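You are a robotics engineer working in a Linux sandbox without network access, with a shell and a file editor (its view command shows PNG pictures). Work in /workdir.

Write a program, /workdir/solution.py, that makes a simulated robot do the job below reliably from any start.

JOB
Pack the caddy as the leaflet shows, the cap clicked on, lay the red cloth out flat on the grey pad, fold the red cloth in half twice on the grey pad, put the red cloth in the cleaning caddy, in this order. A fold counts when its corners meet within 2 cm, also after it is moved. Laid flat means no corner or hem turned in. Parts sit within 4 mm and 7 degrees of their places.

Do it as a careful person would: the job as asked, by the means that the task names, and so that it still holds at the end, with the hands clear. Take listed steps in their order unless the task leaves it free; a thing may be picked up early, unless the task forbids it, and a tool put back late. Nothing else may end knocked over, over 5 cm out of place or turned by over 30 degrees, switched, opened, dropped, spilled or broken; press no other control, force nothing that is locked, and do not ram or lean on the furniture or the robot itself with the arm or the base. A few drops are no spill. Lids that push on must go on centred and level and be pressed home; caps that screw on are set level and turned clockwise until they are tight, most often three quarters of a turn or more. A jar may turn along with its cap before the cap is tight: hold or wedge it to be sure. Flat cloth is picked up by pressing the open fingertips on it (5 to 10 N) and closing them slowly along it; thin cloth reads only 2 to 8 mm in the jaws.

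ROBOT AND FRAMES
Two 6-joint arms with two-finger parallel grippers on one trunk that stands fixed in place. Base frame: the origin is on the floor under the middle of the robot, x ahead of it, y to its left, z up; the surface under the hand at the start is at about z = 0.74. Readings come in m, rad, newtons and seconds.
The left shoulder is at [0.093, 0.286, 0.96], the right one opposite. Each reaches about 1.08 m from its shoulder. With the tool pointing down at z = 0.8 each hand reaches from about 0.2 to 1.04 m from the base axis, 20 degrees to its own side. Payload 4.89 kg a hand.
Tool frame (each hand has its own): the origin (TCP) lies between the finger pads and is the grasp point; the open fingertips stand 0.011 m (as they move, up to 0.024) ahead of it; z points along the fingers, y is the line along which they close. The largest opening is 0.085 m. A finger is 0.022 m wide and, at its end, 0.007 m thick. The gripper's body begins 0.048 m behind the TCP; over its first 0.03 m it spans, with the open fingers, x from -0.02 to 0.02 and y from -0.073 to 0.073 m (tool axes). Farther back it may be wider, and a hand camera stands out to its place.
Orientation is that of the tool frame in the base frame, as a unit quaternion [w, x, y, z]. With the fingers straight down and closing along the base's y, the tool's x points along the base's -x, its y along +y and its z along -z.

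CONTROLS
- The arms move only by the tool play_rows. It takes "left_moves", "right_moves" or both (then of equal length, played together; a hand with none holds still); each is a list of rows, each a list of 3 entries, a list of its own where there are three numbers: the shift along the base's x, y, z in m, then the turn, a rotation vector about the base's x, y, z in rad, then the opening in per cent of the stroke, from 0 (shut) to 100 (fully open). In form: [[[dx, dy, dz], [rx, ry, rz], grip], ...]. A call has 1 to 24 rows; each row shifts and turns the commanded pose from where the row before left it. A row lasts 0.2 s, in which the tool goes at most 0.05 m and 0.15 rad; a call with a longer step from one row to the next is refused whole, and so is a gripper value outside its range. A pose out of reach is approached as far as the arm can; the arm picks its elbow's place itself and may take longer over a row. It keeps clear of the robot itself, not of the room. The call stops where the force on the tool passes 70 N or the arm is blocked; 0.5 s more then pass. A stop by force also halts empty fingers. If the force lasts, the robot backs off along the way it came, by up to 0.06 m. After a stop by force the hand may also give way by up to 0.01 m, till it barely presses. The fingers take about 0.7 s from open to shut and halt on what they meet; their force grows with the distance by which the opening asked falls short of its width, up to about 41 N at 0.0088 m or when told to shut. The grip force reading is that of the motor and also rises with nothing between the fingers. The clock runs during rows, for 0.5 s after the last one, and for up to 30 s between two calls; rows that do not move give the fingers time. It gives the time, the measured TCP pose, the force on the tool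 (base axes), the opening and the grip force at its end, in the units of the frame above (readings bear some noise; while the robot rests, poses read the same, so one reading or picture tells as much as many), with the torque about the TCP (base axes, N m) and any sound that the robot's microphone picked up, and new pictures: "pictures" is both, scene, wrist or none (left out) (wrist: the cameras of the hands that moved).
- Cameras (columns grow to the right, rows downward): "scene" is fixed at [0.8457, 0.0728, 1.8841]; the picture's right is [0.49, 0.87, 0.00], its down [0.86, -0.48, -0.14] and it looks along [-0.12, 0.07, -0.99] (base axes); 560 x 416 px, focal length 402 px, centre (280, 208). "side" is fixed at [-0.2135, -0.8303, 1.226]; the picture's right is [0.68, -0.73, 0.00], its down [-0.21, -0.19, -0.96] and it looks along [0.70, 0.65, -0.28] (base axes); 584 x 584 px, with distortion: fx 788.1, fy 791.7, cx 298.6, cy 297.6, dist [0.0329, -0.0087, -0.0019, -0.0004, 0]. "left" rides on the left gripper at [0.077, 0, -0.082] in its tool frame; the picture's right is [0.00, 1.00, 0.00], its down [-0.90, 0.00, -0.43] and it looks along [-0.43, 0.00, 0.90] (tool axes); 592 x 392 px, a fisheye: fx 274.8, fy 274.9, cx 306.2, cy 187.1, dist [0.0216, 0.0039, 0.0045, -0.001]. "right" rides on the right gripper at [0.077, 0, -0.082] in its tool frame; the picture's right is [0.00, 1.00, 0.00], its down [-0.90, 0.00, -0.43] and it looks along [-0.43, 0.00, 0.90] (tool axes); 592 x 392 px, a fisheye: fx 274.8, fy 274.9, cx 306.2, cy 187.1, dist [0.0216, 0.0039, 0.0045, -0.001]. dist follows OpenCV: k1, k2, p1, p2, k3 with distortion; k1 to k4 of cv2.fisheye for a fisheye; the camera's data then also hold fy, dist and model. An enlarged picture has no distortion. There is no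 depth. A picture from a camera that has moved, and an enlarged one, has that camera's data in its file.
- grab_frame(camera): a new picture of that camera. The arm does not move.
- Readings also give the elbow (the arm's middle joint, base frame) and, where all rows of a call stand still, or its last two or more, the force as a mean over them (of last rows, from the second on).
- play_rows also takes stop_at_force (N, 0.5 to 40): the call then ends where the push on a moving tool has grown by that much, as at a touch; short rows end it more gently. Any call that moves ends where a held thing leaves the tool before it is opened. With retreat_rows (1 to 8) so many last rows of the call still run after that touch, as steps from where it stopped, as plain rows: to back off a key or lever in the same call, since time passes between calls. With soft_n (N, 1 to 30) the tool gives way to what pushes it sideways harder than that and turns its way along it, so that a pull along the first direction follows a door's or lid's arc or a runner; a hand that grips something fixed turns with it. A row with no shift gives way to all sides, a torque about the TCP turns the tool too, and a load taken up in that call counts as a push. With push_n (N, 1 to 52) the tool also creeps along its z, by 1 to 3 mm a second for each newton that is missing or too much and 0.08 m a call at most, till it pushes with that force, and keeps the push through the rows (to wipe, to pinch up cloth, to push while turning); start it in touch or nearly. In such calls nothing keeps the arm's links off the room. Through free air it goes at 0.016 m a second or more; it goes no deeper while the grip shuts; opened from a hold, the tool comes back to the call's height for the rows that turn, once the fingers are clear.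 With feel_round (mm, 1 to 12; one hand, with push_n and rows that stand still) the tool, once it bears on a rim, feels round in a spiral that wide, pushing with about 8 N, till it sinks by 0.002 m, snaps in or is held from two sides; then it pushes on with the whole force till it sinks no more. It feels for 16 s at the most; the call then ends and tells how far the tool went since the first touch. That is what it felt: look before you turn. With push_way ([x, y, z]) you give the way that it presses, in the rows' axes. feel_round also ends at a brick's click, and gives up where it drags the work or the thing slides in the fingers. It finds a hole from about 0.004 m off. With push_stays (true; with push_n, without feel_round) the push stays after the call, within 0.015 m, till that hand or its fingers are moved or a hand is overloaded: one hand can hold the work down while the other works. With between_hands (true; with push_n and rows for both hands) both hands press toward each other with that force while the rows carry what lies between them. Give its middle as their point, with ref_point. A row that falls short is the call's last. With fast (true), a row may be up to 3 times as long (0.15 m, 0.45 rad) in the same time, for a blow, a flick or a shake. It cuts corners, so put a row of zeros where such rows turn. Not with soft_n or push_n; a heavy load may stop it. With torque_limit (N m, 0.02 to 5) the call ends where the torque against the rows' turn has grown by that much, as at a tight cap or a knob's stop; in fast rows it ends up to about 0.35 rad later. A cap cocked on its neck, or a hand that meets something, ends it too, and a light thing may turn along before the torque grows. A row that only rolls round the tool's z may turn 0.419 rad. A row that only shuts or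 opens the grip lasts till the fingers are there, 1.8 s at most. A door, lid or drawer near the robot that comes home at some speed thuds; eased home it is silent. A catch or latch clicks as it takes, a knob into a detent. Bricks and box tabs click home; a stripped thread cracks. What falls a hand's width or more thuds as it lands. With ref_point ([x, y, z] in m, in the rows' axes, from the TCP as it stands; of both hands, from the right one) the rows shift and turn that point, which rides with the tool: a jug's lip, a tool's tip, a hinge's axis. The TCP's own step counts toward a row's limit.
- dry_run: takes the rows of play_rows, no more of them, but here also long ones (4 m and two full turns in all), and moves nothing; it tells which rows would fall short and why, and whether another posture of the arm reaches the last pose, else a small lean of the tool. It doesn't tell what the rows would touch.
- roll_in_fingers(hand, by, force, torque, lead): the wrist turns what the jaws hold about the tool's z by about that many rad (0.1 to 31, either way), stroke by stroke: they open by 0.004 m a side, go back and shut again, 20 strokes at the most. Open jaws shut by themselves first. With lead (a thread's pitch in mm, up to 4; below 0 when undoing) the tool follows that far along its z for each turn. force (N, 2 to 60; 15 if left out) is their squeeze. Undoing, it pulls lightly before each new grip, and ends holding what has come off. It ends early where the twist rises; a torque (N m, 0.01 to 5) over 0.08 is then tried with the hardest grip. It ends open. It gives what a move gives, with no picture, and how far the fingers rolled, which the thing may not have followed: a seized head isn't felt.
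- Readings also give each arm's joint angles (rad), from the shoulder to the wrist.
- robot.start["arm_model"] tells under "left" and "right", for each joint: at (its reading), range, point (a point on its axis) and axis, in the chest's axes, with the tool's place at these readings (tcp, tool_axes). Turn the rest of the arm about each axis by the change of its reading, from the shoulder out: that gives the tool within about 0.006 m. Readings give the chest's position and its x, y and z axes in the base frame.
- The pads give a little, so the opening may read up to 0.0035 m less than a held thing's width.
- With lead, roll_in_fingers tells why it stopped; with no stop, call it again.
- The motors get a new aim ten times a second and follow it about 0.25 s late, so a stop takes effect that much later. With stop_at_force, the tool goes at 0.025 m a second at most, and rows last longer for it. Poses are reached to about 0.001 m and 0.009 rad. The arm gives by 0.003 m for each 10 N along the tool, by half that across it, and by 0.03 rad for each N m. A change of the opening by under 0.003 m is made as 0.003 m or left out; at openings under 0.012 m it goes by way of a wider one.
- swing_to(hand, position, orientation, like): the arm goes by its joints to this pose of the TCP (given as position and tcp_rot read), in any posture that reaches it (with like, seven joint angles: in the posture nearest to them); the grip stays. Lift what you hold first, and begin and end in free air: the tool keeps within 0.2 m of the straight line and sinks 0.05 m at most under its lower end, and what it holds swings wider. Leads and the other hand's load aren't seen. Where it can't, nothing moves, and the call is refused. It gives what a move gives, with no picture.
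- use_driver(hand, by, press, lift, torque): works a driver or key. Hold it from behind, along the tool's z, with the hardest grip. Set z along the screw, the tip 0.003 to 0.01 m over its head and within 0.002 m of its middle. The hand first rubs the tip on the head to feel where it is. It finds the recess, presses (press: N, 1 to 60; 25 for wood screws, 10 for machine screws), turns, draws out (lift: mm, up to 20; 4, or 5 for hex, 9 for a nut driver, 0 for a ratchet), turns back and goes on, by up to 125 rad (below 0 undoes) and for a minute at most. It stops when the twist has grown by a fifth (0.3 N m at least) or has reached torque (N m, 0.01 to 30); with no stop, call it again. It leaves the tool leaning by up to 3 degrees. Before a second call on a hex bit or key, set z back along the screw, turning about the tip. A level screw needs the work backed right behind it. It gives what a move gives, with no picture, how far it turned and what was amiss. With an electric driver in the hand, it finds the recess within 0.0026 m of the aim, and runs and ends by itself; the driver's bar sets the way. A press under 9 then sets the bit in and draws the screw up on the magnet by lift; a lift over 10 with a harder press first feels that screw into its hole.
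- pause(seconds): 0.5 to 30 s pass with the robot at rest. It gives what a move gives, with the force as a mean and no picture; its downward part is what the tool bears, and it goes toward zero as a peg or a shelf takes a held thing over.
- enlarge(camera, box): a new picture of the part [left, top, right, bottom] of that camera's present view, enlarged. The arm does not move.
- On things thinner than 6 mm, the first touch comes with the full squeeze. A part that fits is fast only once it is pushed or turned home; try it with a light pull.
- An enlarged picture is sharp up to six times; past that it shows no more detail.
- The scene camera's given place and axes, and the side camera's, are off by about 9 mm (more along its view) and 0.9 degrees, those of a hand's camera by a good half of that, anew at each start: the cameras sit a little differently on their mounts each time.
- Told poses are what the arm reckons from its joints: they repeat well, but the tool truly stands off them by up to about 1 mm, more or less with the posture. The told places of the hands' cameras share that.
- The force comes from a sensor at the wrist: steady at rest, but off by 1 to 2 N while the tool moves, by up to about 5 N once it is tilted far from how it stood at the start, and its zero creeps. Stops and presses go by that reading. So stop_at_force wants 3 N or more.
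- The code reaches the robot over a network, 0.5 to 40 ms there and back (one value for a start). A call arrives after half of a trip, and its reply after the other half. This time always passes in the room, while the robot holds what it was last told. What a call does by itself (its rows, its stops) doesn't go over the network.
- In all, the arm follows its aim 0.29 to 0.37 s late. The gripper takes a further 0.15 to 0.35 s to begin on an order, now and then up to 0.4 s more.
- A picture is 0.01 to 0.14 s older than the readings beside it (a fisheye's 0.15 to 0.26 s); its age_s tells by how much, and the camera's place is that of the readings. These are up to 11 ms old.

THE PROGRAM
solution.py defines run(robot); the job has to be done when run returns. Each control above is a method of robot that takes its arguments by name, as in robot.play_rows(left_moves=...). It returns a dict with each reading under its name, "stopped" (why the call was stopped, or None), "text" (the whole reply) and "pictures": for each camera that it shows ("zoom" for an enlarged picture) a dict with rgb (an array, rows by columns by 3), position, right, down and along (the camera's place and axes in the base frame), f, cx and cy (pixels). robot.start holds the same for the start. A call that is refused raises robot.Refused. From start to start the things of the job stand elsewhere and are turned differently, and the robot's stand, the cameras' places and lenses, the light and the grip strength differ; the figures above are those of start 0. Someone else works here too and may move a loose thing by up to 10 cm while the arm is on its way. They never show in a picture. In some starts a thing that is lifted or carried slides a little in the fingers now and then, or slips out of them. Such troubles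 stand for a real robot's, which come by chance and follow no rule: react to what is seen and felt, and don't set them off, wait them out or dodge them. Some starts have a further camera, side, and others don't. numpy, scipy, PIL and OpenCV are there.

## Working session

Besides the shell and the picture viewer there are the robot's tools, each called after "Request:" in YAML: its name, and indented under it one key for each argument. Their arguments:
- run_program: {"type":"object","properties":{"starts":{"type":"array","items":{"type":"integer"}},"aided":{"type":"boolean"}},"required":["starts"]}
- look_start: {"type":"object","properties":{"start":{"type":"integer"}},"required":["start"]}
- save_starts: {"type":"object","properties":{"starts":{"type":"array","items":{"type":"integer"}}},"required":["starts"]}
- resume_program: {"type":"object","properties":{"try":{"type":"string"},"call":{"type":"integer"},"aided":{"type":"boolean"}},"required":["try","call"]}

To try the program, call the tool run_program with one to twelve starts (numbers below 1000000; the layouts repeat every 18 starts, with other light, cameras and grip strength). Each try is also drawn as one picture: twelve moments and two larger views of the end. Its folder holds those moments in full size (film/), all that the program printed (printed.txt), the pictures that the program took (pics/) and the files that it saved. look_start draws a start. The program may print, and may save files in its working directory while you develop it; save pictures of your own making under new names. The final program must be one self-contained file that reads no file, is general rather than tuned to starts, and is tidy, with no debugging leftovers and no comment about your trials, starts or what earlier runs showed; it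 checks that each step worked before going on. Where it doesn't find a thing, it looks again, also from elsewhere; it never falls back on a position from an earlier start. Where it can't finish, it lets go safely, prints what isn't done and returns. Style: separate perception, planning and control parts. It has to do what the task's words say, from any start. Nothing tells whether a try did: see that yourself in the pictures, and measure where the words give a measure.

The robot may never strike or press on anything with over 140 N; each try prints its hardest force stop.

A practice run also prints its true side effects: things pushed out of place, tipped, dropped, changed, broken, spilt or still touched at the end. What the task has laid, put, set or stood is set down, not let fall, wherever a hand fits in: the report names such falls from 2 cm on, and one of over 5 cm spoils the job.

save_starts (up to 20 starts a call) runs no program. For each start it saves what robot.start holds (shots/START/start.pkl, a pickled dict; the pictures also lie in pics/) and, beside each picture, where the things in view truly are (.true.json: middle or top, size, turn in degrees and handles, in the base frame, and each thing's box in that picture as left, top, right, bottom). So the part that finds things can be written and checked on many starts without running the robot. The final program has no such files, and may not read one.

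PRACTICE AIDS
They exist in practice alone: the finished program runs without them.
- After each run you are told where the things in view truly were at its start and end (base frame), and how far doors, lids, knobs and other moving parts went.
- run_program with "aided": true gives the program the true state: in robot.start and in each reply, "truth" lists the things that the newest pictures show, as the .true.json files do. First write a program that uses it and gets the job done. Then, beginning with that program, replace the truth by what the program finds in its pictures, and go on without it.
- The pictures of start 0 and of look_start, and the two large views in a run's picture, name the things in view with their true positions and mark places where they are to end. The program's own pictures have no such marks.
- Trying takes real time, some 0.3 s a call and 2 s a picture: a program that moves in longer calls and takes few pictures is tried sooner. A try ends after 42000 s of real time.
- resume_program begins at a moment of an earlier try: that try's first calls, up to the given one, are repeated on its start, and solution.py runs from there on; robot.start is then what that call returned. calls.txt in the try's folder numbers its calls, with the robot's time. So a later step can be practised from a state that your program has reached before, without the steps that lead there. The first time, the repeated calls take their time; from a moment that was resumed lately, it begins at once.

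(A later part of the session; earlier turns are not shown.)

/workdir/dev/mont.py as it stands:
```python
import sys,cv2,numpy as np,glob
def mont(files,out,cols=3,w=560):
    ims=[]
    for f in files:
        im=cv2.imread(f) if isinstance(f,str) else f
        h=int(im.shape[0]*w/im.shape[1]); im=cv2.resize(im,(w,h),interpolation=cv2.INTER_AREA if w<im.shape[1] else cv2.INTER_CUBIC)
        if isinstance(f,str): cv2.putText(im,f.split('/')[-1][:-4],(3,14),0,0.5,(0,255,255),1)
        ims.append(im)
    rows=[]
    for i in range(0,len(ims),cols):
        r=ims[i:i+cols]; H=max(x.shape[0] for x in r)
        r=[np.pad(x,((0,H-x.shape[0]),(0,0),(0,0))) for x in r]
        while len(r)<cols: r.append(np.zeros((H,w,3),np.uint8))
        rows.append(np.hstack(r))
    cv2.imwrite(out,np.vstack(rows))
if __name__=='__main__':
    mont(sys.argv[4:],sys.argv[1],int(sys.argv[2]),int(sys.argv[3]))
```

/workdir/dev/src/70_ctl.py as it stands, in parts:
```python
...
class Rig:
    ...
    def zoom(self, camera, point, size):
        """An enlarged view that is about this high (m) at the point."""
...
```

```bash
cd /workdir; awk '/CHECKPOINT begin/{f=1} f' runs/009_start0/log.txt | cut -c1-260 | head -100
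```

```text
CHECKPOINT begin t 54.8 pics 12 real 101
  spot mister bottle scene 0.34 [0.9245 0.2914 0.7602]
  spot mister bottle scene 0.34 [0.9245 0.2914 0.7602]
  spot mister bottle scene 0.74 [0.9415 0.3235 0.8021]
  spot felt eraser scene 0.84 [1.0915 0.3811 0.7818]
  spot dusting brush scene 0.9 [0.65   0.3477 0.7472]
  spot mister cap scene 0.42 [ 0.5865 -0.6007  0.7537]
  spot mister cap scene 0.87 [0.9542 0.3903 0.7552]
overview caddy err [-0.5 -1.3 -0.3] yaw -0.1/-90.0 heap (array([0.9106, 0.7889, 0.7692]), array([0.1494, 0.0668, 0.03  ])) 
    mister bottle err [ 0.5 -0.5 -0.9] tilt 0.0/0 
    felt eraser err [ 1.5 -0.9 -0.2] tilt 0.0/0 
    dusting brush err [ 0.   1.7 -0.8] tilt 90.0/90 
    mister cap err [ 1.2 -0.7 -0.8] tilt 0.0/0
mister bottle left [0.9415 0.3235 0.8021] [ 0.8746 -0.2285  0.8087] 2.7 0.042 0.019
    t62.5 12  l [0.8942 0.32   0.9083] gap 62.4 gf 0 F [ 1.  -1.5  1.3]  
  check mister bottle 0.83 err [ 1.4 -0.7 -0.3] tilt 0.0/0
    t64.4 1  l [0.8959 0.3203 0.8713] gap 62.4 gf 0 F [ 1.  -0.3  1.9]  
  check mister bottle 0.79 err [ 0.9 -0.6  0.5] tilt 0.0/0
    t66.4 1  l [0.9019 0.3199 0.8639] gap 62.4 gf 0 F [ 1.2 -0.8  1.8]  
    t69.7 13 {'stop_at_force': 8.0} l [0.9398 0.3243 0.8171] gap 62.4 gf 0 F [ 1.1 -0.2  1.8]  
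    t71.8 1  l [0.9398 0.3242 0.8171] gap 40.8 gf 16 F [ 0.9 -1.4  1.6]  
    t72.9 2  l [0.9399 0.3246 0.8417] gap 40.8 gf 16 F [ 0.5 -0.3 -0.3]  
    t76.8 16  l [ 0.8731 -0.227   0.8768] gap 40.8 gf 16 F [ 0.3 -0.8 -0.7]  
  held mister bottle 0.71 5 was err [-0.1 -1.2  1.2] tilt 0.4/0 now err [-2.8  2.1  2.1] tilt 5.2/0
  caddy 0.96 err [-0.8  0.3  0.2] yaw -0.2/-90.0
    t79.1 2  l [ 0.877  -0.2283  0.863 ] gap 40.8 gf 16 F [-0.1  0.  -0.3]  
  at over seat off [-0.1443  0.8481 41.46  ] T [0.06, 0.07, -0.01]
    t82.6 9 {'stop_at_force': 4.0} l [ 0.8771 -0.2292  0.8495] gap 40.8 gf 16 F [ 0.4 -0.7  0.3]  
    t84.5 6 {'stop_at_force': 12.0} l [ 0.8769 -0.2298  0.8279] gap 40.8 gf 16 F [ 0.1  0.1 -0.5]  
    t86.2 7 {'stop_at_force': 8.0} l [ 0.8773 -0.2296  0.8263] gap 40.8 gf 16 F [-0.1  0.1  1.6] STOP stopped in row 6 (left hand): the force on the tool changed by as much as was asked; the commanded pose now lies on the row's line 
  at down seat off [ 0.1691 -0.6822  4.6524] T [0.07, 0.09, -0.01]
    t87.9 5  l [ 0.8773 -0.2297  0.8695] gap 40.8 gf 16 F [ 0.4  0.1 -0.8]  
TROUBLE no free way for the hand
    t92.9 10  l [ 0.6833 -0.0065  0.8492] gap 40.8 gf 16 F [ 1.  -0.6  0. ]  
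  held mister bottle 0.76 1 was err [-2.8  0.6  1.7] tilt 0.2/4 now err [-4.2  1.8  1.8] tilt 1.7/4
    t95.1 2  l [ 0.685  -0.0073  0.8262] gap 40.8 gf 16 F [-0.2 -1.  -0.2]  
    t96.8 8 {'stop_at_force': 3.0} l [ 0.6855 -0.0073  0.8228] gap 40.8 gf 15 F [1.  0.7 1. ] STOP stopped in row 6 (left hand): the force on the tool changed by as much as was asked; the commanded pose now lies on the row's line 
    t98.4 1  l [ 0.6854 -0.0073  0.8228] gap 61.2 gf 0 F [0.4 0.7 1. ]  
    t99.9 4  l [0.651  0.0115 0.8809] gap 61.2 gf 0 F [ 0.1 -0.5  0.6]  
    t103.2 13  l [0.4496 0.4995 1.0497] gap 61.2 gf 0 F [-0.1  0.3  0.2]  
  spot mister bottle scene 0.33 [0.9648 0.6817 0.7603]
  spot mister bottle scene 0.3 [0.9652 0.6821 0.7603]
  spot mister bottle scene 0.82 [ 0.6771 -0.0035  0.8063]
  spot felt eraser scene 0.85 [1.0915 0.3811 0.7818]
  spot dusting brush scene 0.88 [0.65   0.3476 0.7472]
  spot mister cap scene 0.88 [0.9543 0.3903 0.7552]
overview caddy err [-0.5 -1.3 -0.4] yaw -0.1/-90.0 heap (array([0.9157, 0.7885, 0.7692]), array([0.1744, 0.0979, 0.03  ])) 
    mister bottle err [-0.9 -0.5 -0.7] tilt 0.0/0 
    felt eraser err [ 1.5 -0.9 -0.2] tilt 0.0/0 
    dusting brush err [ 0.   1.6 -0.8] tilt 90.0/90 
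    mister cap err [ 1.3 -0.7 -0.8] tilt 0.0/0
mister bottle right [ 0.6771 -0.0035  0.8063] [ 0.8746 -0.2285  0.8086] 2.3 0.042 0.019
    t111.7 13  r [ 0.6441 -0.0196  0.9115] gap 62.4 gf 0 F [-0.6  0.7  0.6]  
  check mister bottle 0.9 err [ 2.3  0.4 -1.5] tilt 0.0/0
    t113.6 1  r [ 0.6475 -0.0185  0.8807] gap 62.4 gf 0 F [-0.1  0.6  1.2]  
  check mister bottle 0.88 err [ 2.7  0.3 -1.1] tilt 0.0/0
    t115.6 1  r [ 0.6531 -0.017   0.8716] gap 62.4 gf 0 F [-0.6  0.7  0.2]  
    t118.7 12 {'stop_at_force': 8.0} r [ 0.6798 -0.0031  0.8207] gap 62.4 gf 0 F [-0.7  0.8  0.6]  
    t119.9 1  r [ 0.6797 -0.0031  0.8208] gap 40.8 gf 15 F [-0.2  0.8  0.8]  
    t121.0 2  r [ 0.6796 -0.0034  0.8455] gap 40.8 gf 15 F [-0.1  0.9 -0.8]  
    t123.7 10  r [ 0.8739 -0.2287  0.8773] gap 40.8 gf 16 F [-0.7  1.7 -1. ]  
  held mister bottle 0.63 5 was err [ 3.  -0.9 -1.6] tilt 0.2/0 now err [ 4.7 -0.8 -1.3] tilt 2.2/0
  caddy 0.99 err [ 0.1 -0.3 -0.5] yaw -0.2/-90.0
    t126.0 2  r [ 0.8716 -0.2272  0.8644] gap 40.8 gf 15 F [-1.   1.4 -1.1]  
  at over seat off [-0.2798  0.2451 41.2087] T [-0.18, -0.12, -0.08]
    t129.5 9 {'stop_at_force': 4.0} r [ 0.8718 -0.2269  0.851 ] gap 40.8 gf 15 F [-0.3  1.4 -1.3]  
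    t131.4 6 {'stop_at_force': 12.0} r [ 0.8729 -0.2273  0.8309] gap 40.8 gf 15 F [3.7 1.1 3.5]  
    t133.5 8 {'stop_at_force': 8.0} r [ 0.8728 -0.2275  0.8264] gap 40.8 gf 16 F [2.2 0.8 0.4] STOP stopped in row 8 (right hand): the force on the tool changed by as much as was asked; the commanded pose now lies on the row's lin 
  at down seat off [0.9482 0.0633 3.4387] T [-0.22, -0.11, -0.1]
    t134.8 1  r [ 0.8717 -0.2278  0.8263] gap 56.1 gf 0 F [-0.8  1.7  0.2]  
    t136.2 4  r [ 0.8346 -0.2273  0.885 ] gap 56.1 gf 0 F [-0.8  1.5 -0.3]  
  caddy 0.86 err [-0.4 -0.4 -0.3] yaw -0.1/-90.0
  seated mister bottle 0.78 [ 0.9266 -0.9695  2.2061] 0.014 err [ 0.6 -0.5 -0.1] tilt 0.8/0
CHECKPOINT bottle t 137.2 pics 36 real 278
    t140.4 12  r [ 0.4492 -0.4989  1.0494] gap 56.1 gf 0 F [0.  0.4 0.2]  
  spot felt eraser scene 0.85 [1.0915 0.3811 0.7818]
  spot dusting brush scene 0.86 [0.65   0.3475 0.7473]
  spot mister cap scene 0.9 [0.9543 0.3903 0.7552]
overview caddy err [-0.9 -1.4 -0.3] yaw -0.1/-90.0 heap (array([0.9068, 0.7774, 0.7692]), array([0.1894, 0.1   , 0.03  ])) 
    felt eraser err [ 1.5 -0.9 -0.2] tilt 0.0/0 
    dusting brush err [ 0.   1.5 -0.7] tilt 90.0/90 
    mister cap err [ 1.3 -0.7 -0.8] tilt 0.0/0
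mister cap left [0.9543 0.3903 0.7552] [ 0.8741 -0.2285  0.8597] 3.9 0.029 0.008
    t146.6 12  l [0.9003 0.3772 0.9081] gap 49.2 gf 0 F [ 1.4 -0.9  2.1]  
  check mister cap 0.96 err [ 0.  -0.6 -0.8] tilt 0.0/0
    t148.8 2  l [0.9007 0.3773 0.8232] gap 49.2 gf 0 F [ 1.1 -0.2  2. ]  
  check mister cap 0.79 err [ 1.3 -0.5 -0.6] tilt 0.0/0
    t150.7 1  l [0.9077 0.3783 0.8139] gap 49.2 gf 0 F [ 1.3 -0.6  1.7]  
    t153.8 12 {'stop_at_force': 8.0} l [0.9446 0.3885 0.7692] gap 49.2 gf 0 F [ 0.8 -0.9  1.5]  
    t155.9 1  l [0.9446 0.3884 0.7692] gap 29.1 gf 24 F [ 0.9 -0.3  1.9]  
    t157.0 2  l [0.9443 0.3885 0.7939] gap 29.1 gf 24 F [ 1.7 -0.9  2.1]  
    t162.0 20  l [ 0.8686 -0.2224  0.9198] gap 29.1 gf 24 F [-0.1 -1.2  0.9]  
  held mister cap 0.6 5 was err [ 0.4 -1.7  0. ] tilt 0.2/0 now err [-0.5 -0.6  0.9] tilt 0.4/0
  caddy 0.93 err [-1.   0.5 -0. ] yaw -0.1/-90.0
    t164.3 2  l [ 0.8684 -0.2203  0.9064] gap 29.1 gf 24 F [ 0.2 -1.7  1.1]  
  at over seat off [-0.1504  0.0875 32.9088] T [0.23, 0.08, 0.07]
    t167.7 9 {'stop_at_force': 4.0} l [ 0.8683 -0.2205  0.8938] gap 29.1 gf 24 F [ 0.7 -0.5  1.2]  
    t169.2 4 {'stop_at_force': 12.0} l [ 0.868  -0.2207  0.8787] gap 29.1 gf 24 F [ 0.  -1.8  1.8]  
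    t171.1 7 {'stop_at_force': 8.0} l [ 0.868  -0.2209  0.8786] gap 29.1 gf 24 F [-0.1 -1.1  1.5] STOP stopped in row 7 (left hand): the force on the tool changed by as much as was asked; the commanded pose now lies on the row's line 
  at down seat off [-0.1246 -0.3735  5.7408] T [0.07, 0.02, 0.0]
```

```bash
cd /workdir; awk '/CHECKPOINT bottle/{f=1} f' runs/009_start0/log.txt | cut -c1-250 | sed -n '26,85p'; ls runs/009_start0/pics | head -70 | tr '\n' ' '; for s in 1 2 3; do grep -E "TROUBLE|held|CHECK|rim|felt seat|seated|Error|line " runs/009_start$s/log.txt | cut -c1-170 | head -22; echo; done
```

```text
    t171.1 7 {'stop_at_force': 8.0} l [ 0.868  -0.2209  0.8786] gap 29.1 gf 24 F [-0.1 -1.1  1.5] STOP stopped in row 7 (left hand): the force on the tool changed by as much as was asked; the commanded pose now lies on the row's line 
  at down seat off [-0.1246 -0.3735  5.7408] T [0.07, 0.02, 0.0]
    t172.4 1  l [ 0.868  -0.2203  0.8779] gap 43.2 gf 0 F [ 0.1 -0.9  0.1]  
    t173.8 4  l [ 0.8358 -0.189   0.9315] gap 43.2 gf 0 F [0.8 0.1 0.9]  
    t178.3 19  l [0.4498 0.5001 1.0487] gap 43.2 gf 0 F [ 0.4  1.3 -0.7]  
    t181.4 12  r [ 0.8734 -0.2259  0.95  ] gap 0.0 gf 29 F [0.3 0.5 0. ]  
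  caddy 1.0 err [-0.5 -0.4 -0.3] yaw -0.0/-90.0
    t183.5 2  r [ 0.8749 -0.228   0.9158] gap 0.0 gf 29 F [ 0.1 -0.2  0.7]  
    t185.8 11 {'stop_at_force': 4.0} r [ 0.8751 -0.228   0.9058] gap 0.0 gf 31 F [0.  0.1 1.2] STOP stopped in row 9 (right hand): the force on the tool changed by as much as was asked; the commanded pose now lies on the row's lin 
  at touch seat off [ 0.5696 -0.52   46.124 ] T [-0.03, 0.01, 0.0]
    t187.7 6 {'push_n': 20.0} r [ 0.8746 -0.2276  0.9039] gap 0.0 gf 31 F [-1.1 -0.4 19.7]  ['heard: snap']
  at pressed seat off [ 0.0696 -0.12   44.224 ] T [-0.05, 0.12, 0.01]
    t189.6 6 {'push_n': 35.0} r [ 0.8752 -0.2279  0.9038] gap 0.0 gf 30 F [-3.3  0.3 35.3]  
  at pressed seat off [ 0.6696 -0.42   44.124 ] T [-0.02, 0.26, 0.01]
    t191.5 6 {'push_n': 50.0} r [ 0.8751 -0.2277  0.9036] gap 0.0 gf 31 F [-3.7 -0.3 50.1]  
  at pressed seat off [ 0.5696 -0.22   43.924 ] T [-0.07, 0.38, 0.01]
    t192.8 3  r [ 0.8736 -0.2279  0.9311] gap 0.0 gf 29 F [ 0.2 -0.1  0. ]  
    t194.4 1  r [ 0.8739 -0.2278  0.9311] gap 60.3 gf 0 F [0.  0.2 0. ]  
  caddy 1.0 err [-0.8 -0.4 -0.5] yaw -0.0/-90.0
  seated mister cap 0.99 [ 1.2303 -0.6965  2.7985] 0.005 err [ 0.4 -0.1 -1.7] tilt 0.3/0
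CHECKPOINT cap t 195.4 pics 47 real 408
    t198.8 13  r [ 0.4496 -0.4991  1.0487] gap 60.3 gf 0 F [0.2 0.7 0. ]  
  spot felt eraser scene 0.84 [1.0915 0.3811 0.7817]
  spot dusting brush scene 0.87 [0.6502 0.3475 0.7473]
overview caddy err [-0.9 -1.4 -0.4] yaw -0.1/-90.0 heap (array([0.9025, 0.7767, 0.7692]), array([0.1935, 0.1009, 0.03  ])) 
    felt eraser err [ 1.5 -0.9 -0.3] tilt 0.0/0 
    dusting brush err [ 0.2  1.5 -0.7] tilt 90.0/90
felt eraser left [1.0915 0.3811 0.7817] [ 0.6803 -0.0054  0.7857] 2.6 0.025 0.019
    t210.4 15  l [1.0433 0.3802 0.9086] gap 46.5 gf 0 F [ 0.9 -1.   1.5]  
  check felt eraser 0.91 err [ 0.8 -0.6 -0.4] tilt 0.0/0
    t212.6 2  l [1.0433 0.3806 0.865 ] gap 46.5 gf 0 F [ 0.8 -0.6  1.6]  
  check felt eraser 0.93 err [ 0.9 -0.7  0. ] tilt 0.0/0
    t214.5 1  l [1.0494 0.3812 0.857 ] gap 46.5 gf 0 F [ 0.9 -0.6  1.9]  
    t217.6 12 {'stop_at_force': 8.0} l [1.0879 0.3806 0.8115] gap 46.5 gf 0 F [ 1.2 -0.1  3. ]  
    t219.1 1  l [1.0879 0.3806 0.8117] gap 20.7 gf 5 F [ 1.  -0.4  3. ]  
    t220.1 2  l [1.088  0.381  0.8363] gap 20.7 gf 5 F [ 0.2 -1.1  0.7]  
    t224.0 16  l [ 0.6772 -0.0042  0.845 ] gap 20.7 gf 5 F [ 0.6 -0.5  0.3]  
  held felt eraser 0.77 2 was err [ 1.  -0.  -0.7] tilt 0.3/1 now err [ 4.1 -2.  -1.3] tilt 7.1/1
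    t226.2 2  l [ 0.6715 -0.0004  0.823 ] gap 20.7 gf 4 F [ 0.6 -0.7  1.5]  
    t228.2 8 {'stop_at_force': 3.0} l [ 0.6712 -0.0006  0.817 ] gap 20.7 gf 5 F [ 0.9 -1.   2.2] STOP stopped in row 7 (left hand): the force on the tool changed by as much as was asked; the commanded pose now lies on the row's line 
    t229.4 1  l [ 0.6711 -0.0006  0.817 ] gap 45.6 gf 0 F [ 0.7 -0.8  1.7]  
    t230.9 4  l [0.627  0.0256 0.8648] gap 45.6 gf 0 F [ 0.6 -0.4  1.2]  
felt eraser right [ 0.6803 -0.0054  0.7857] [ 0.8741 -0.2995  0.7881] 2.3 0.045 0.019
    t234.9 13  l [0.4504 0.4994 1.0499] gap 45.6 gf 0 F [ 0.  -0.2 -0.3]  
    t238.4 14  r [0.6867 0.0052 0.9126] gap 65.7 gf 0 F [0.2 0.1 0. ]  
  check felt eraser 0.98 err [-0.7 -1.  -0.4] tilt 0.0/0
    t240.3 1  r [0.6864 0.0038 0.8825] gap 65.7 gf 0 F [ 0.2  0.1 -0.2]  
  check felt eraser 0.95 err [-1.  -1.  -0.6] tilt 0.0/0
    t242.3 1  r [0.6852 0.0024 0.8727] gap 65.7 gf 0 F [ 0.3  0.5 -0.4]  
    t245.5 13 {'stop_at_force': 8.0} r [ 0.6802 -0.0068  0.8125] gap 65.7 gf 0 F [ 0.   0.3 -0.3]  
    t247.5 1  r [ 0.6805 -0.0067  0.8133] gap 39.9 gf 2 F [-0.4  0.4  0.1] STOP stopped in row 1 (right hand): the held thing left the tool; the commanded pose is now the measured one 
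TROUBLE stopped in row 1 (right hand): the held thing left the tool; the commanded pose is now the measured one
    t248.8 1  r [ 0.6805 -0.0067  0.8133] gap 54.9 gf 0 F [-0.1  0.1 -0.2]  
    t250.3 4  r [0.6863 0.004  0.8824] gap 54.9 gf 0 F [ 0.   0.7 -1. ]  
    t253.8 14  r [ 0.4496 -0.4999  1.0497] gap 54.9 gf 0 F [ 0.1  0.7 -0.1]  
  spot felt eraser scene 0.88 [ 0.6798 -0.0054  0.7857]
  spot dusting brush scene 0.89 [0.6501 0.3476 0.7473]
overview caddy err [-0.9 -1.4 -0.4] yaw -0.1/-90.0 heap (array([0.9262, 0.7908, 0.7692]), array([0.1744, 0.0821, 0.03  ])) 
    felt eraser err [-1.2  0.6 -0.3] tilt 0.0/0 
    dusting brush err [ 0.1  1.6 -0.7] tilt 90.0/90
000_left.json 000_left.png 000_right.json 000_right.png 000_scene.json 000_scene.png 000_side.json 000_side.png 003_scene.json 003_scene.png 006_left.json 006_left.png 010_left.json 010_left.png 014_left.json 014_left.png 017_left.json 017_left.png 021_left.json 021_left.png 026_right.json 026_right.png 030_right.json 030_right.png 034_right.json 034_right.png 037_right.json 037_right.png 041_right.json 041_right.png 045_zoom.json 045_zoom.png 046_scene.json 046_scene.png 047_zoom.json 047_zoom.png 048_zoom.json 048_zoom.png 049_zoom.json 049_zoom.png 050_zoom.json 050_zoom.png 051_zoom.json 051_zoom.png 055_zoom.json 055_zoom.png 058_zoom.json 058_zoom.png 067_zoom.json 067_zoom.png 068_zoom.json 068_zoom.png 080_zoom.json 080_zoom.png 089_scene.json 089_scene.png 090_zoom.json 090_zoom.png 091_zoom.json 091_zoom.png 092_zoom.json 092_zoom.png 093_zoom.json 093_zoom.png 094_zoom.json 094_zoom.png 095_zoom.json 095_zoom.png 099_zoom.json 099_zoom.png CHECKPOINT begin t 54.3 pics 12 real 101
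TROUBLE the mister bottle is not where it was seen
  held mister bottle 0.65 5 was err [0.9 0.4 0.6] tilt 0.3/0 now err [-2.3  0.6  2.1] tilt 1.8/0
  seated mister bottle 0.76 [ 1.1217 -0.2037  1.2732] 0.013 err [-0.   0.2  0.6] tilt 0.8/0
CHECKPOINT bottle t 109.2 pics 28 real 215
  held mister cap 0.72 5 was err [ 0.  -0.6  0.4] tilt 0.2/0 now err [-0.6 -0.5  1.5] tilt 0.9/0
    t140.3 8 {'stop_at_force': 3.0} l [ 0.6767 -0.0942  0.7717] gap 29.3 gf 24 F [ 1.  -1.4  0.7] STOP stopped in row 8 (left hand): the force on the tool changed by as m
  held mister cap 0.7 5 was err [-0.1 -1.   0.6] tilt 0.2/0 now err [-2.8 -0.9  3.1] tilt 0.9/0
  held mister cap 0.75 5 was err [-3.9  0.1  2.3] tilt 0.2/10 now err [-3.8 -0.1  4.4] tilt 0.9/10
  seated mister cap 0.98 [0.5453 0.9712 2.5116] 0.004 err [-0.6  0.5  0.6] tilt 0.2/0
CHECKPOINT cap t 207.6 pics 44 real 408
  held felt eraser 0.82 1 was err [-0.3  0.3 -0.2] tilt 0.5/0 now err [13.1  0.4  2.9] tilt 0.7/0
  at rim seat off [ 0.2116 -0.2273 38.3913] T [-0.06, 0.26, -0.07]
    t244.2 2 {'push_n': 9.0, 'feel_round': 3.0} r [ 0.8641 -0.4482  0.8425] gap 20.9 gf 5 F [2.1 0.2 0.4] STOP stopped in row 2 (right hand): it sank and bears again, or 
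TROUBLE stopped in row 2 (right hand): it sank and bears again, or is held from two sides; the commanded pose is now the measured one
  held felt eraser 0.86 1 was err [12.   8.4 -4. ] tilt 0.1/13 now err [11.9  8.5 -6.7] tilt 3.0/13
TROUBLE the fingers do not hold the felt eraser
TROUBLE the fingers do not hold the felt eraser
    t315.8 2  r [ 0.662  -0.0468  0.8242] gap 40.0 gf 3 F [-0.5  0.1 -0.5] STOP stopped in row 1 (right hand): the held thing left the tool; the commanded pose is now the
TROUBLE stopped in row 1 (right hand): the held thing left the tool; the commanded pose is now the measured one
TROUBLE the fingers do not hold the felt eraser
TROUBLE the fingers do not hold the felt eraser

CHECKPOINT begin t 56.3 pics 12 real 106
  held mister bottle 0.6 5 was err [ 1.   0.6 -0.1] tilt 0.2/0 now err [ 0.7  0.3 -2.4] tilt 4.6/0
  at rim seat off [ 0.6831  0.0279 32.7579] T [-0.05, -0.13, -0.03]
  at felt seat off [-0.3524 -1.0332 31.57  ] T [-0.09, -0.26, 0.01]
  held mister bottle 0.68 5 was err [ 0.8  1.1 -4. ] tilt 0.3/12 now err [-0.5  0.7  0.6] tilt 9.6/12
  seated mister bottle 0.82 [ 0.0261 -0.1614  2.3253] 0.023 err [-0.1  0.7 -0.2] tilt 1.3/0
CHECKPOINT bottle t 122.7 pics 25 real 260
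  held mister cap 0.77 2 was err [ 0.8  0.6 -0.4] tilt 0.2/0 now err [ 1.4 -0.7  3.4] tilt 14.3/0
TROUBLE the left hand cannot reach along its path
  held mister cap 0.76 1 was err [-2.3 -0.5  2.1] tilt 0.2/14 now err [-4.2 -1.  -2.7] tilt 0.4/14
    t159.5 7 {'stop_at_force': 3.0} l [0.691  0.0073 0.7759] gap 28.5 gf 25 F [ 2.2 -0.2  0.9] STOP stopped in row 7 (left hand): the force on the tool changed by as much
  held mister cap 0.83 1 was err [-1.9 -0.1 -0.1] tilt 0.5/0 now err [-1.4 -0.  -0.4] tilt 0.6/0
  seated mister cap 0.92 [ 0.1837 -0.2906  2.8948] 0.005 err [-1.3 -0.4 -1.1] tilt 0.3/0
CHECKPOINT cap t 214.6 pics 46 real 473
TROUBLE the fingers do not hold the felt eraser
TROUBLE the fingers do not hold the felt eraser
    t288.9 1  l [0.9173 0.3205 0.8092] gap 40.0 gf 4 F [ 0.5 -0.2 -0.1] STOP stopped in row 1 (left hand): the held thing left the tool; the commanded pose is now the mea
TROUBLE stopped in row 1 (left hand): the held thing left the tool; the commanded pose is now the measured one
TROUBLE the fingers do not hold the felt eraser
    t342.6 1  l [0.9178 0.3202 0.8089] gap 40.0 gf 4 F [ 1.  -0.1 -0.4] STOP stopped in row 1 (left hand): the held thing left the tool; the commanded pose is now the mea
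TROUBLE stopped in row 1 (left hand): the held thing left the tool; the commanded pose is now the measured one
TROUBLE the fingers do not hold the felt eraser

CHECKPOINT begin t 55.6 pics 12 real 108
  held mister bottle 0.72 5 was err [2.1 1.7 0.3] tilt 0.2/0 now err [ 2.   1.3 -0.6] tilt 3.7/0
    t83.6 9 {'stop_at_force': 4.0} l [ 0.8715 -0.2718  0.8613] gap 40.5 gf 18 F [ 0.7  1.1 -1.3] STOP stopped in row 8 (left hand): the force on the tool changed by as mu
  at rim seat off [ 0.5564 -0.5292 34.8267] T [-0.31, -0.16, -0.24]
    t95.8 2 {'push_n': 9.0, 'feel_round': 3.0} l [ 0.872  -0.2751  0.8285] gap 40.5 gf 19 F [ 0.8  1.9 -0.7] STOP stopped in row 2 (left hand): it sank and bears again, o
TROUBLE stopped in row 2 (left hand): it sank and bears again, or is held from two sides; the commanded pose is now the measured one
  held mister bottle 0.77 1 was err [ 1.3  0.7 -1.3] tilt 0.2/5 now err [-0.1  1.6 -0.4] tilt 1.0/5
    t103.1 8 {'stop_at_force': 3.0} l [ 0.6779 -0.0138  0.8248] gap 40.5 gf 18 F [-0.4  1.8 -0.4] STOP stopped in row 8 (left hand): the force on the tool changed by as m
  held mister bottle 0.65 5 was err [ 3.6 -0.6  0.3] tilt 0.3/0 now err [12.7 -0.3 -0.9] tilt 10.6/0
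  held mister bottle 0.65 5 was err [11.4 -0.7  0.5] tilt 0.3/9 now err [ 2.9 -0.4  1.3] tilt 8.5/9
  at rim seat off [ 0.2541 -0.3532 33.9784] T [-0.18, 0.18, -0.1]
  at felt seat off [ 1.7944 -0.601   1.6072] T [-0.11, 0.11, -0.11]
  seated mister bottle 0.75 [ 1.5449 -1.0598  1.5923] 0.022 err [2.  0.5 0.7] tilt 1.2/0
CHECKPOINT bottle t 174.0 pics 34 real 368
  held mister cap 0.67 5 was err [ 1.5 -0.3  0.1] tilt 0.1/0 now err [ 1.   0.6 -0.2] tilt 1.6/0
    t209.1 7 {'stop_at_force': 8.0} l [ 0.8624 -0.2682  0.8773] gap 28.3 gf 22 F [ 0.1  0.9 -0.6] STOP stopped in row 7 (left hand): the force on the tool changed by as m
  seated mister cap 0.99 [ 1.0558 -1.1042  2.7665] 0.006 err [ 0.8  0.6 -0.5] tilt 0.3/0
CHECKPOINT cap t 233.8 pics 45 real 498
    t257.4 21  r [0.866  0.098  0.9864] gap 17.9 gf 0 F [1.8 1.7 1.2] STOP stopped in row 8 (right hand): the held thing left the tool; the commanded pose is now the meas
TROUBLE stopped in row 8 (right hand): the held thing left the tool; the commanded pose is now the measured one
  held felt eraser 0.73 5 was err [ 0.8 -0.3  0.3] tilt 0.3/180 now err [ 3.9 -2.4 -0.5] tilt 1.8/180
    t304.5 8 {'stop_at_force': 3.0} l [ 0.6772 -0.0115  0.8171] gap 20.7 gf 5 F [-0.3  1.  -0.6] STOP stopped in row 8 (left hand): the force on the tool changed by as mu
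```

```bash
cd /workdir; grep -E "enlarge|grab" runs/009_start0/calls.txt | sed -n '18,70p' | cut -c1-90 | awk '{printf "%s | ", $0} NR%2==0{print ""}'; grep -h "heard" runs/009_start*/log.txt | cut -c1-200; python3 -c "
import json,glob
for f in sorted(glob.glob('runs/009_start0/pics/*zoom.json'))[:45]:
    d=json.load(open(f))
    if d['position'][2]<1.5: print(f[-13:-5],end=' ')
"
```

```text
43 57.4 s enlarge | 46 63.5 s enlarge | 
49 65.4 s enlarge | 56 77.8 s enlarge | 
57 78.0 s enlarge | 66 93.9 s enlarge | 
73 104.2 s grab_frame | 74 104.7 s enlarge | 
75 104.7 s enlarge | 76 105.0 s enlarge | 
77 105.2 s enlarge | 78 105.4 s enlarge | 
79 105.6 s enlarge | 82 112.7 s enlarge | 
85 114.6 s enlarge | 92 124.7 s enlarge | 
93 124.9 s enlarge | 102 137.2 s enlarge | 
103 137.3 s enlarge | 106 141.4 s grab_frame | 
107 142.0 s enlarge | 108 142.0 s enlarge | 
109 142.2 s enlarge | 112 147.6 s enlarge | 
115 149.8 s enlarge | 122 163.0 s enlarge | 
123 163.1 s enlarge | 134 182.4 s enlarge | 
143 195.4 s enlarge | 144 195.5 s enlarge | 
147 199.8 s grab_frame | 148 200.3 s enlarge | 
149 200.4 s enlarge | 150 200.6 s enlarge | 
153 211.4 s enlarge | 156 213.6 s enlarge | 
163 225.0 s enlarge | 171 239.4 s enlarge | 
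174 241.3 s enlarge | 182 254.8 s grab_frame | 
183 255.4 s enlarge | 184 255.4 s enlarge | 
185 255.7 s enlarge | 188 261.2 s enlarge | 
191 263.1 s enlarge | 199 276.3 s grab_frame | 
200 276.8 s enlarge | 201 276.9 s enlarge | 
202 277.1 s enlarge | 205 282.3 s enlarge | 
208 284.2 s enlarge | 216 298.0 s grab_frame | 
217 298.5 s enlarge |     t187.7 6 {'push_n': 20.0} r [ 0.8746 -0.2276  0.9039] gap 0.0 gf 31 F [-1.1 -0.4 19.7]  ['heard: snap']
    t201.7 6 {'push_n': 35.0} r [ 0.8753 -0.3765  0.9033] gap 0.0 gf 21 F [-3.3  0.5 35.6]  ['heard: snap']
    t208.8 6 {'push_n': 35.0} r [ 0.8741 -0.2769  0.903 ] gap 0.0 gf 31 F [-3.4 -0.5 34.5]  ['heard: snap']
    t228.2 6 {'push_n': 35.0} r [ 0.8705 -0.2763  0.9031] gap 0.0 gf 24 F [-3.5  0.1 34.9]  ['heard: snap']
    t257.4 21  r [0.866  0.098  0.9864] gap 17.9 gf 0 F [1.8 1.7 1.2] STOP stopped in row 8 (right hand): the held thing left the tool; the commanded pose is now the measured one ['heard: thud']
055_zoom 058_zoom 067_zoom 068_zoom 080_zoom 099_zoom 102_zoom 110_zoom 111_zoom 122_zoom 123_zoom 133_zoom 137_zoom 145_zoom 146_zoom 159_zoom 169_zoom 170_zoom 180_zoom 183_zoom 191_zoom 200_zoom 203_zoom 218_zoom 
```

```bash
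cd /workdir; P=runs/009_start0/pics; python3 dev/mont.py v/a.png 3 500 $P/058_zoom.png $P/067_zoom.png $P/068_zoom.png $P/110_zoom.png $P/145_zoom.png $P/191_zoom.png
```

```text
(no output)
```

View /workdir/v/a.png

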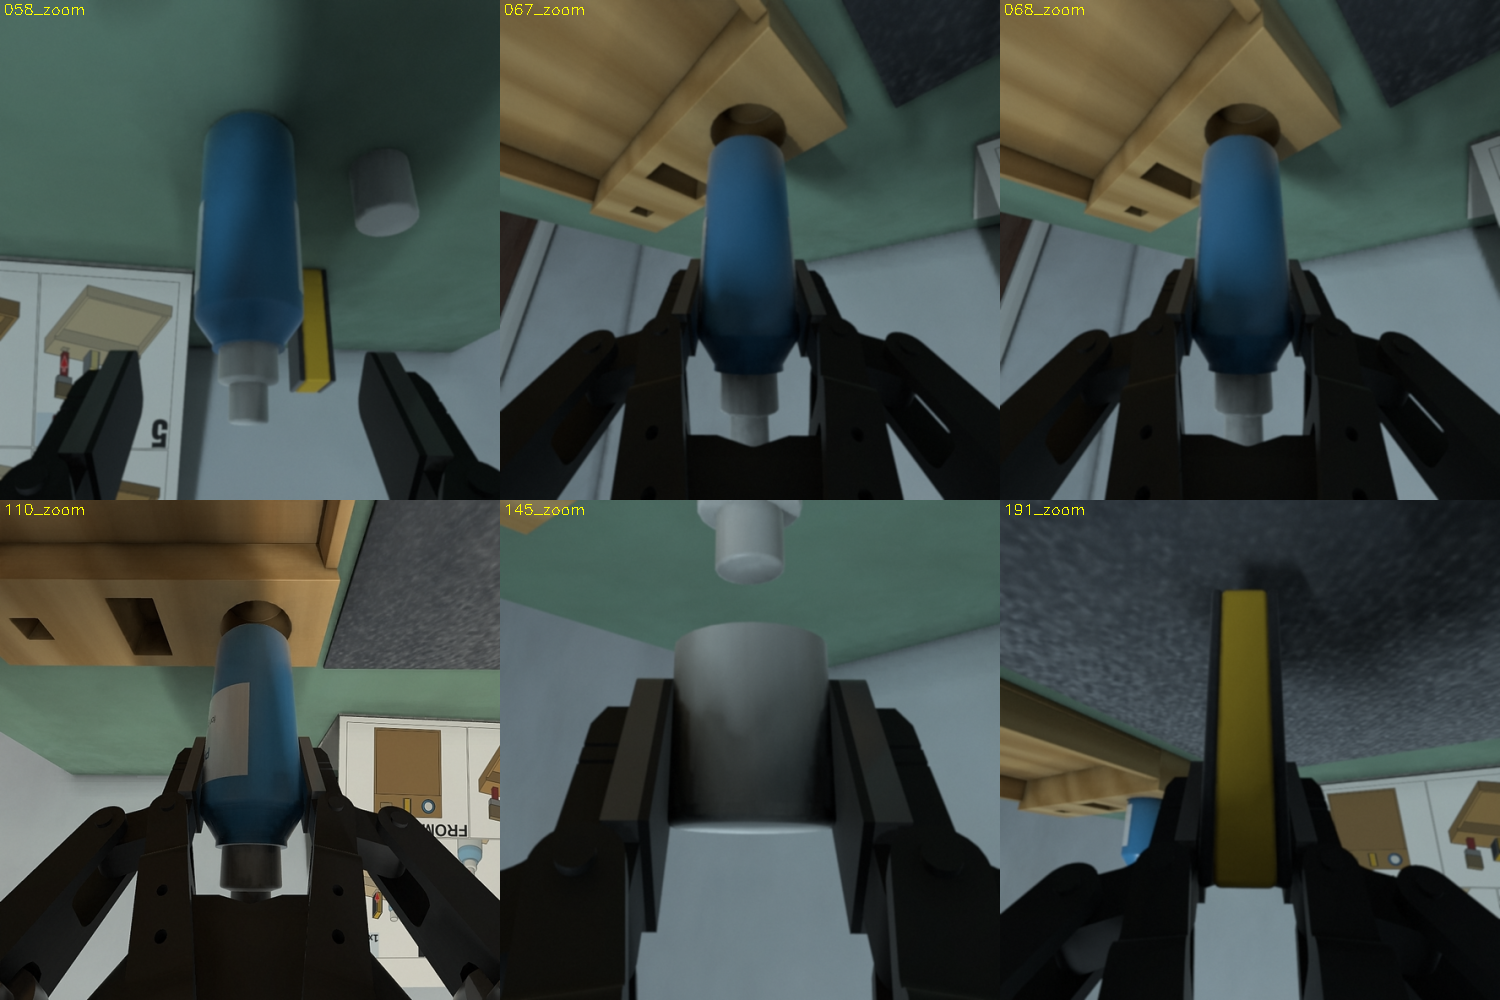

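```bash
cd /workdir; awk '/CHECKPOINT begin/{f=1} f' runs/009_start1/log.txt | cut -c1-200 | head -32;  grep -B6 -A22 "heard: thud" runs/009_start3/log.txt | cut -c1-220; tail -12 runs/009_start3/log.txt | cut -c1-200
```

```text
CHECKPOINT begin t 54.3 pics 12 real 101
  spot mister bottle scene 0.91 [1.0073 0.4773 0.7614]
  spot felt eraser scene 0.85 [0.8955 0.2265 0.7829]
  spot dusting brush scene 0.9 [0.6434 0.144  0.7484]
  spot mister cap scene 0.95 [1.0099 0.2163 0.7563]
overview caddy err [-0.4 -1.1  0.1] yaw 0.0/-90.0 heap (array([0.7488, 0.137 , 0.7704]), array([0.1172, 0.052 , 0.03  ])) 
    mister bottle err [134.3 351.3 -41.6] tilt 90.0/0 
    felt eraser err [0.5 0.5 0.9] tilt 0.0/0 
    dusting brush err [0.4 1.  0.4] tilt 90.0/90 
    mister cap err [-0.1  0.3  0.3] tilt 0.0/0
mister bottle left [1.0073 0.4773 0.7614] [ 0.6795 -0.0956  0.7654] 2.5 0.042 0.013
    t64.1 14  l [0.9921 0.4777 0.9077] gap 62.5 gf 0 F [-0.4 -1.3 -0.9]  
  check mister bottle 0.08 err [134.  348.5 -41.7] tilt 90.0/0
  spot mister bottle left 0.0 None
TROUBLE the mister bottle is not where it was seen
    t66.6 1  l [0.992  0.4779 0.9077] gap 78.3 gf 0 F [-0.1 -1.4 -1.1]  
    t68.1 4  l [0.9682 0.4783 0.9728] gap 78.3 gf 0 F [ 0.3 -1.5 -1.4]  
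    t71.4 13  l [0.4497 0.5003 1.0499] gap 78.3 gf 0 F [ 0.  -0.3  0. ]  
  spot mister bottle scene 0.78 [0.8735 0.1261 0.8033]
  spot felt eraser scene 0.86 [0.8955 0.2265 0.7829]
  spot dusting brush scene 0.88 [0.6434 0.1439 0.7484]
  spot mister cap scene 0.95 [1.0099 0.2162 0.7564]
overview caddy err [-0.4 -1.1  0.1] yaw 0.0/-90.0 heap (array([0.7488, 0.137 , 0.7704]), array([0.1172, 0.052 , 0.03  ])) 
    mister bottle err [0.5 0.1 0.3] tilt 0.1/0 
    felt eraser err [0.5 0.5 0.9] tilt 0.0/0 
    dusting brush err [0.4 0.9 0.4] tilt 90.0/90 
    mister cap err [-0.1  0.2  0.4] tilt 0.0/0
mister bottle right [0.8735 0.1261 0.8033] [ 0.8746 -0.378   0.8091] 2.3 0.042 0.019
    t80.7 18  r [0.8441 0.1031 0.9098] gap 62.5 gf 0 F [ 1.3 -1.   0.3]  
  check mister bottle 0.83 err [0.2 1.1 0.2] tilt 0.1/0
    t83.6 1  r [0.8433 0.106  0.8773] gap 62.0 gf 0 F [ 1.4 -0.4  1.4]  
  check mister bottle 0.86 err [0.5 1.3 0.3] tilt 0.1/0
    t248.0 2  r [0.8462 0.1814 0.8564] gap 44.9 gf 0 F [1.7 1.3 1.5]  
  check felt eraser 0.92 err [0.7 1.7 0.3] tilt 0.0/0
    t249.9 1  r [0.8488 0.1884 0.8495] gap 44.9 gf 0 F [2.1 1.6 1.5]  
    t252.9 12 {'stop_at_force': 8.0} r [0.8646 0.2322 0.8113] gap 44.9 gf 0 F [2.1 1.2 1.4]  
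    t254.3 1  r [0.8646 0.2322 0.8116] gap 20.7 gf 5 F [1.7 1.2 1.6]  
    t255.3 2  r [0.8643 0.2323 0.8356] gap 20.7 gf 5 F [1.3 1.1 0.6]  
    t257.4 21  r [0.866  0.098  0.9864] gap 17.9 gf 0 F [1.8 1.7 1.2] STOP stopped in row 8 (right hand): the held thing left the tool; the commanded pose is now the measured one ['heard: thud']
TROUBLE stopped in row 8 (right hand): the held thing left the tool; the commanded pose is now the measured one
    t258.6 1  r [0.8661 0.098  0.9863] gap 33.1 gf 0 F [1.4 1.7 1.1]  
    t260.0 4  r [0.8371 0.0556 1.0351] gap 33.1 gf 0 F [1.9 2.  1. ]  
    t263.9 16  r [ 0.4498 -0.4989  1.0495] gap 33.1 gf 0 F [-0.5 -0.2  0.2]  
  spot felt eraser scene 0.84 [0.8942 0.2595 0.7822]
  spot dusting brush scene 0.88 [0.6358 0.2346 0.7478]
overview caddy err [ 2.3 -0.8 -0.3] yaw 1.0/-89.0 heap (array([0.735 , 0.225 , 0.7697]), array([0.1175, 0.0425, 0.03  ])) 
    felt eraser err [ -6.8 -16.5  20.2] tilt 0.0/90 
    dusting brush err [ 0.8  0.6 -0.2] tilt 90.0/90
felt eraser left [0.8942 0.2595 0.7822] [ 0.6815 -0.0154  0.7862] 2.0 0.045 0.019
    t273.8 13  l [0.8945 0.2598 0.9106] gap 65.5 gf 0 F [ 1.   0.3 -0.2]  
  check felt eraser 0.15 err [ -3.2 -18.1  20.2] tilt 0.0/90
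  spot felt eraser left 0.88 [0.9012 0.2766 0.7622]
felt eraser left [0.9012 0.2766 0.7622] [ 0.6815 -0.0154  0.7862] 3.0 0.025 0.019
    t284.2 15  l [0.8676 0.201  0.9078] gap 44.9 gf 0 F [-3.2  0.6 -0.5]  
  check felt eraser 0.94 err [ 0.9  0.6 -0. ] tilt 90.0/90
    t287.4 3  l [0.8683 0.1997 0.8089] gap 44.9 gf 0 F [-3.2  0.2  0. ]  
  check felt eraser 0.96 err [ 0.8  1.6 -0.3] tilt 90.0/90
    t289.2 1  l [0.8718 0.2087 0.8035] gap 44.9 gf 0 F [-3.2 -0.3 -0.9]  
    t292.5 13 {'stop_at_force': 8.0} l [0.8901 0.2502 0.7645] gap 44.9 gf 0 F [-3.3  0.  -0.1]  
    t293.7 1  l [0.8901 0.25   0.7648] gap 20.7 gf 5 F [-3.4  0.2  0.9]  
    t294.7 2  l [0.8901 0.2504 0.7892] gap 20.7 gf 5 F [-3.5 -0.1 -0.8]  
    t449.6 1  r [ 0.6805 -0.0127  0.814 ] gap 39.1 gf 4 F [-0.4 -0.6  1.3]  
TROUBLE the fingers do not hold the felt eraser
    t450.8 1  r [ 0.6804 -0.0127  0.8133] gap 54.1 gf 0 F [-0.6 -0.2  0.3]  
    t452.2 4  r [ 0.6862 -0.0025  0.8823] gap 54.1 gf 0 F [-0.5 -0.3 -0.5]  
Traceback (most recent call last):
  File "solution.py", line 1752, in run
    packer.pack(part); checkpoint(rig, part.name.split()[-1])
    ~~~~~~~~~~~^^^^^^
  File "solution.py", line 1571, in pack
    raise Trouble("the %s is not packed: %s" % (part.name, problem))
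<run_path>.Trouble: the felt eraser is not packed: the fingers do not hold the felt eraser
```

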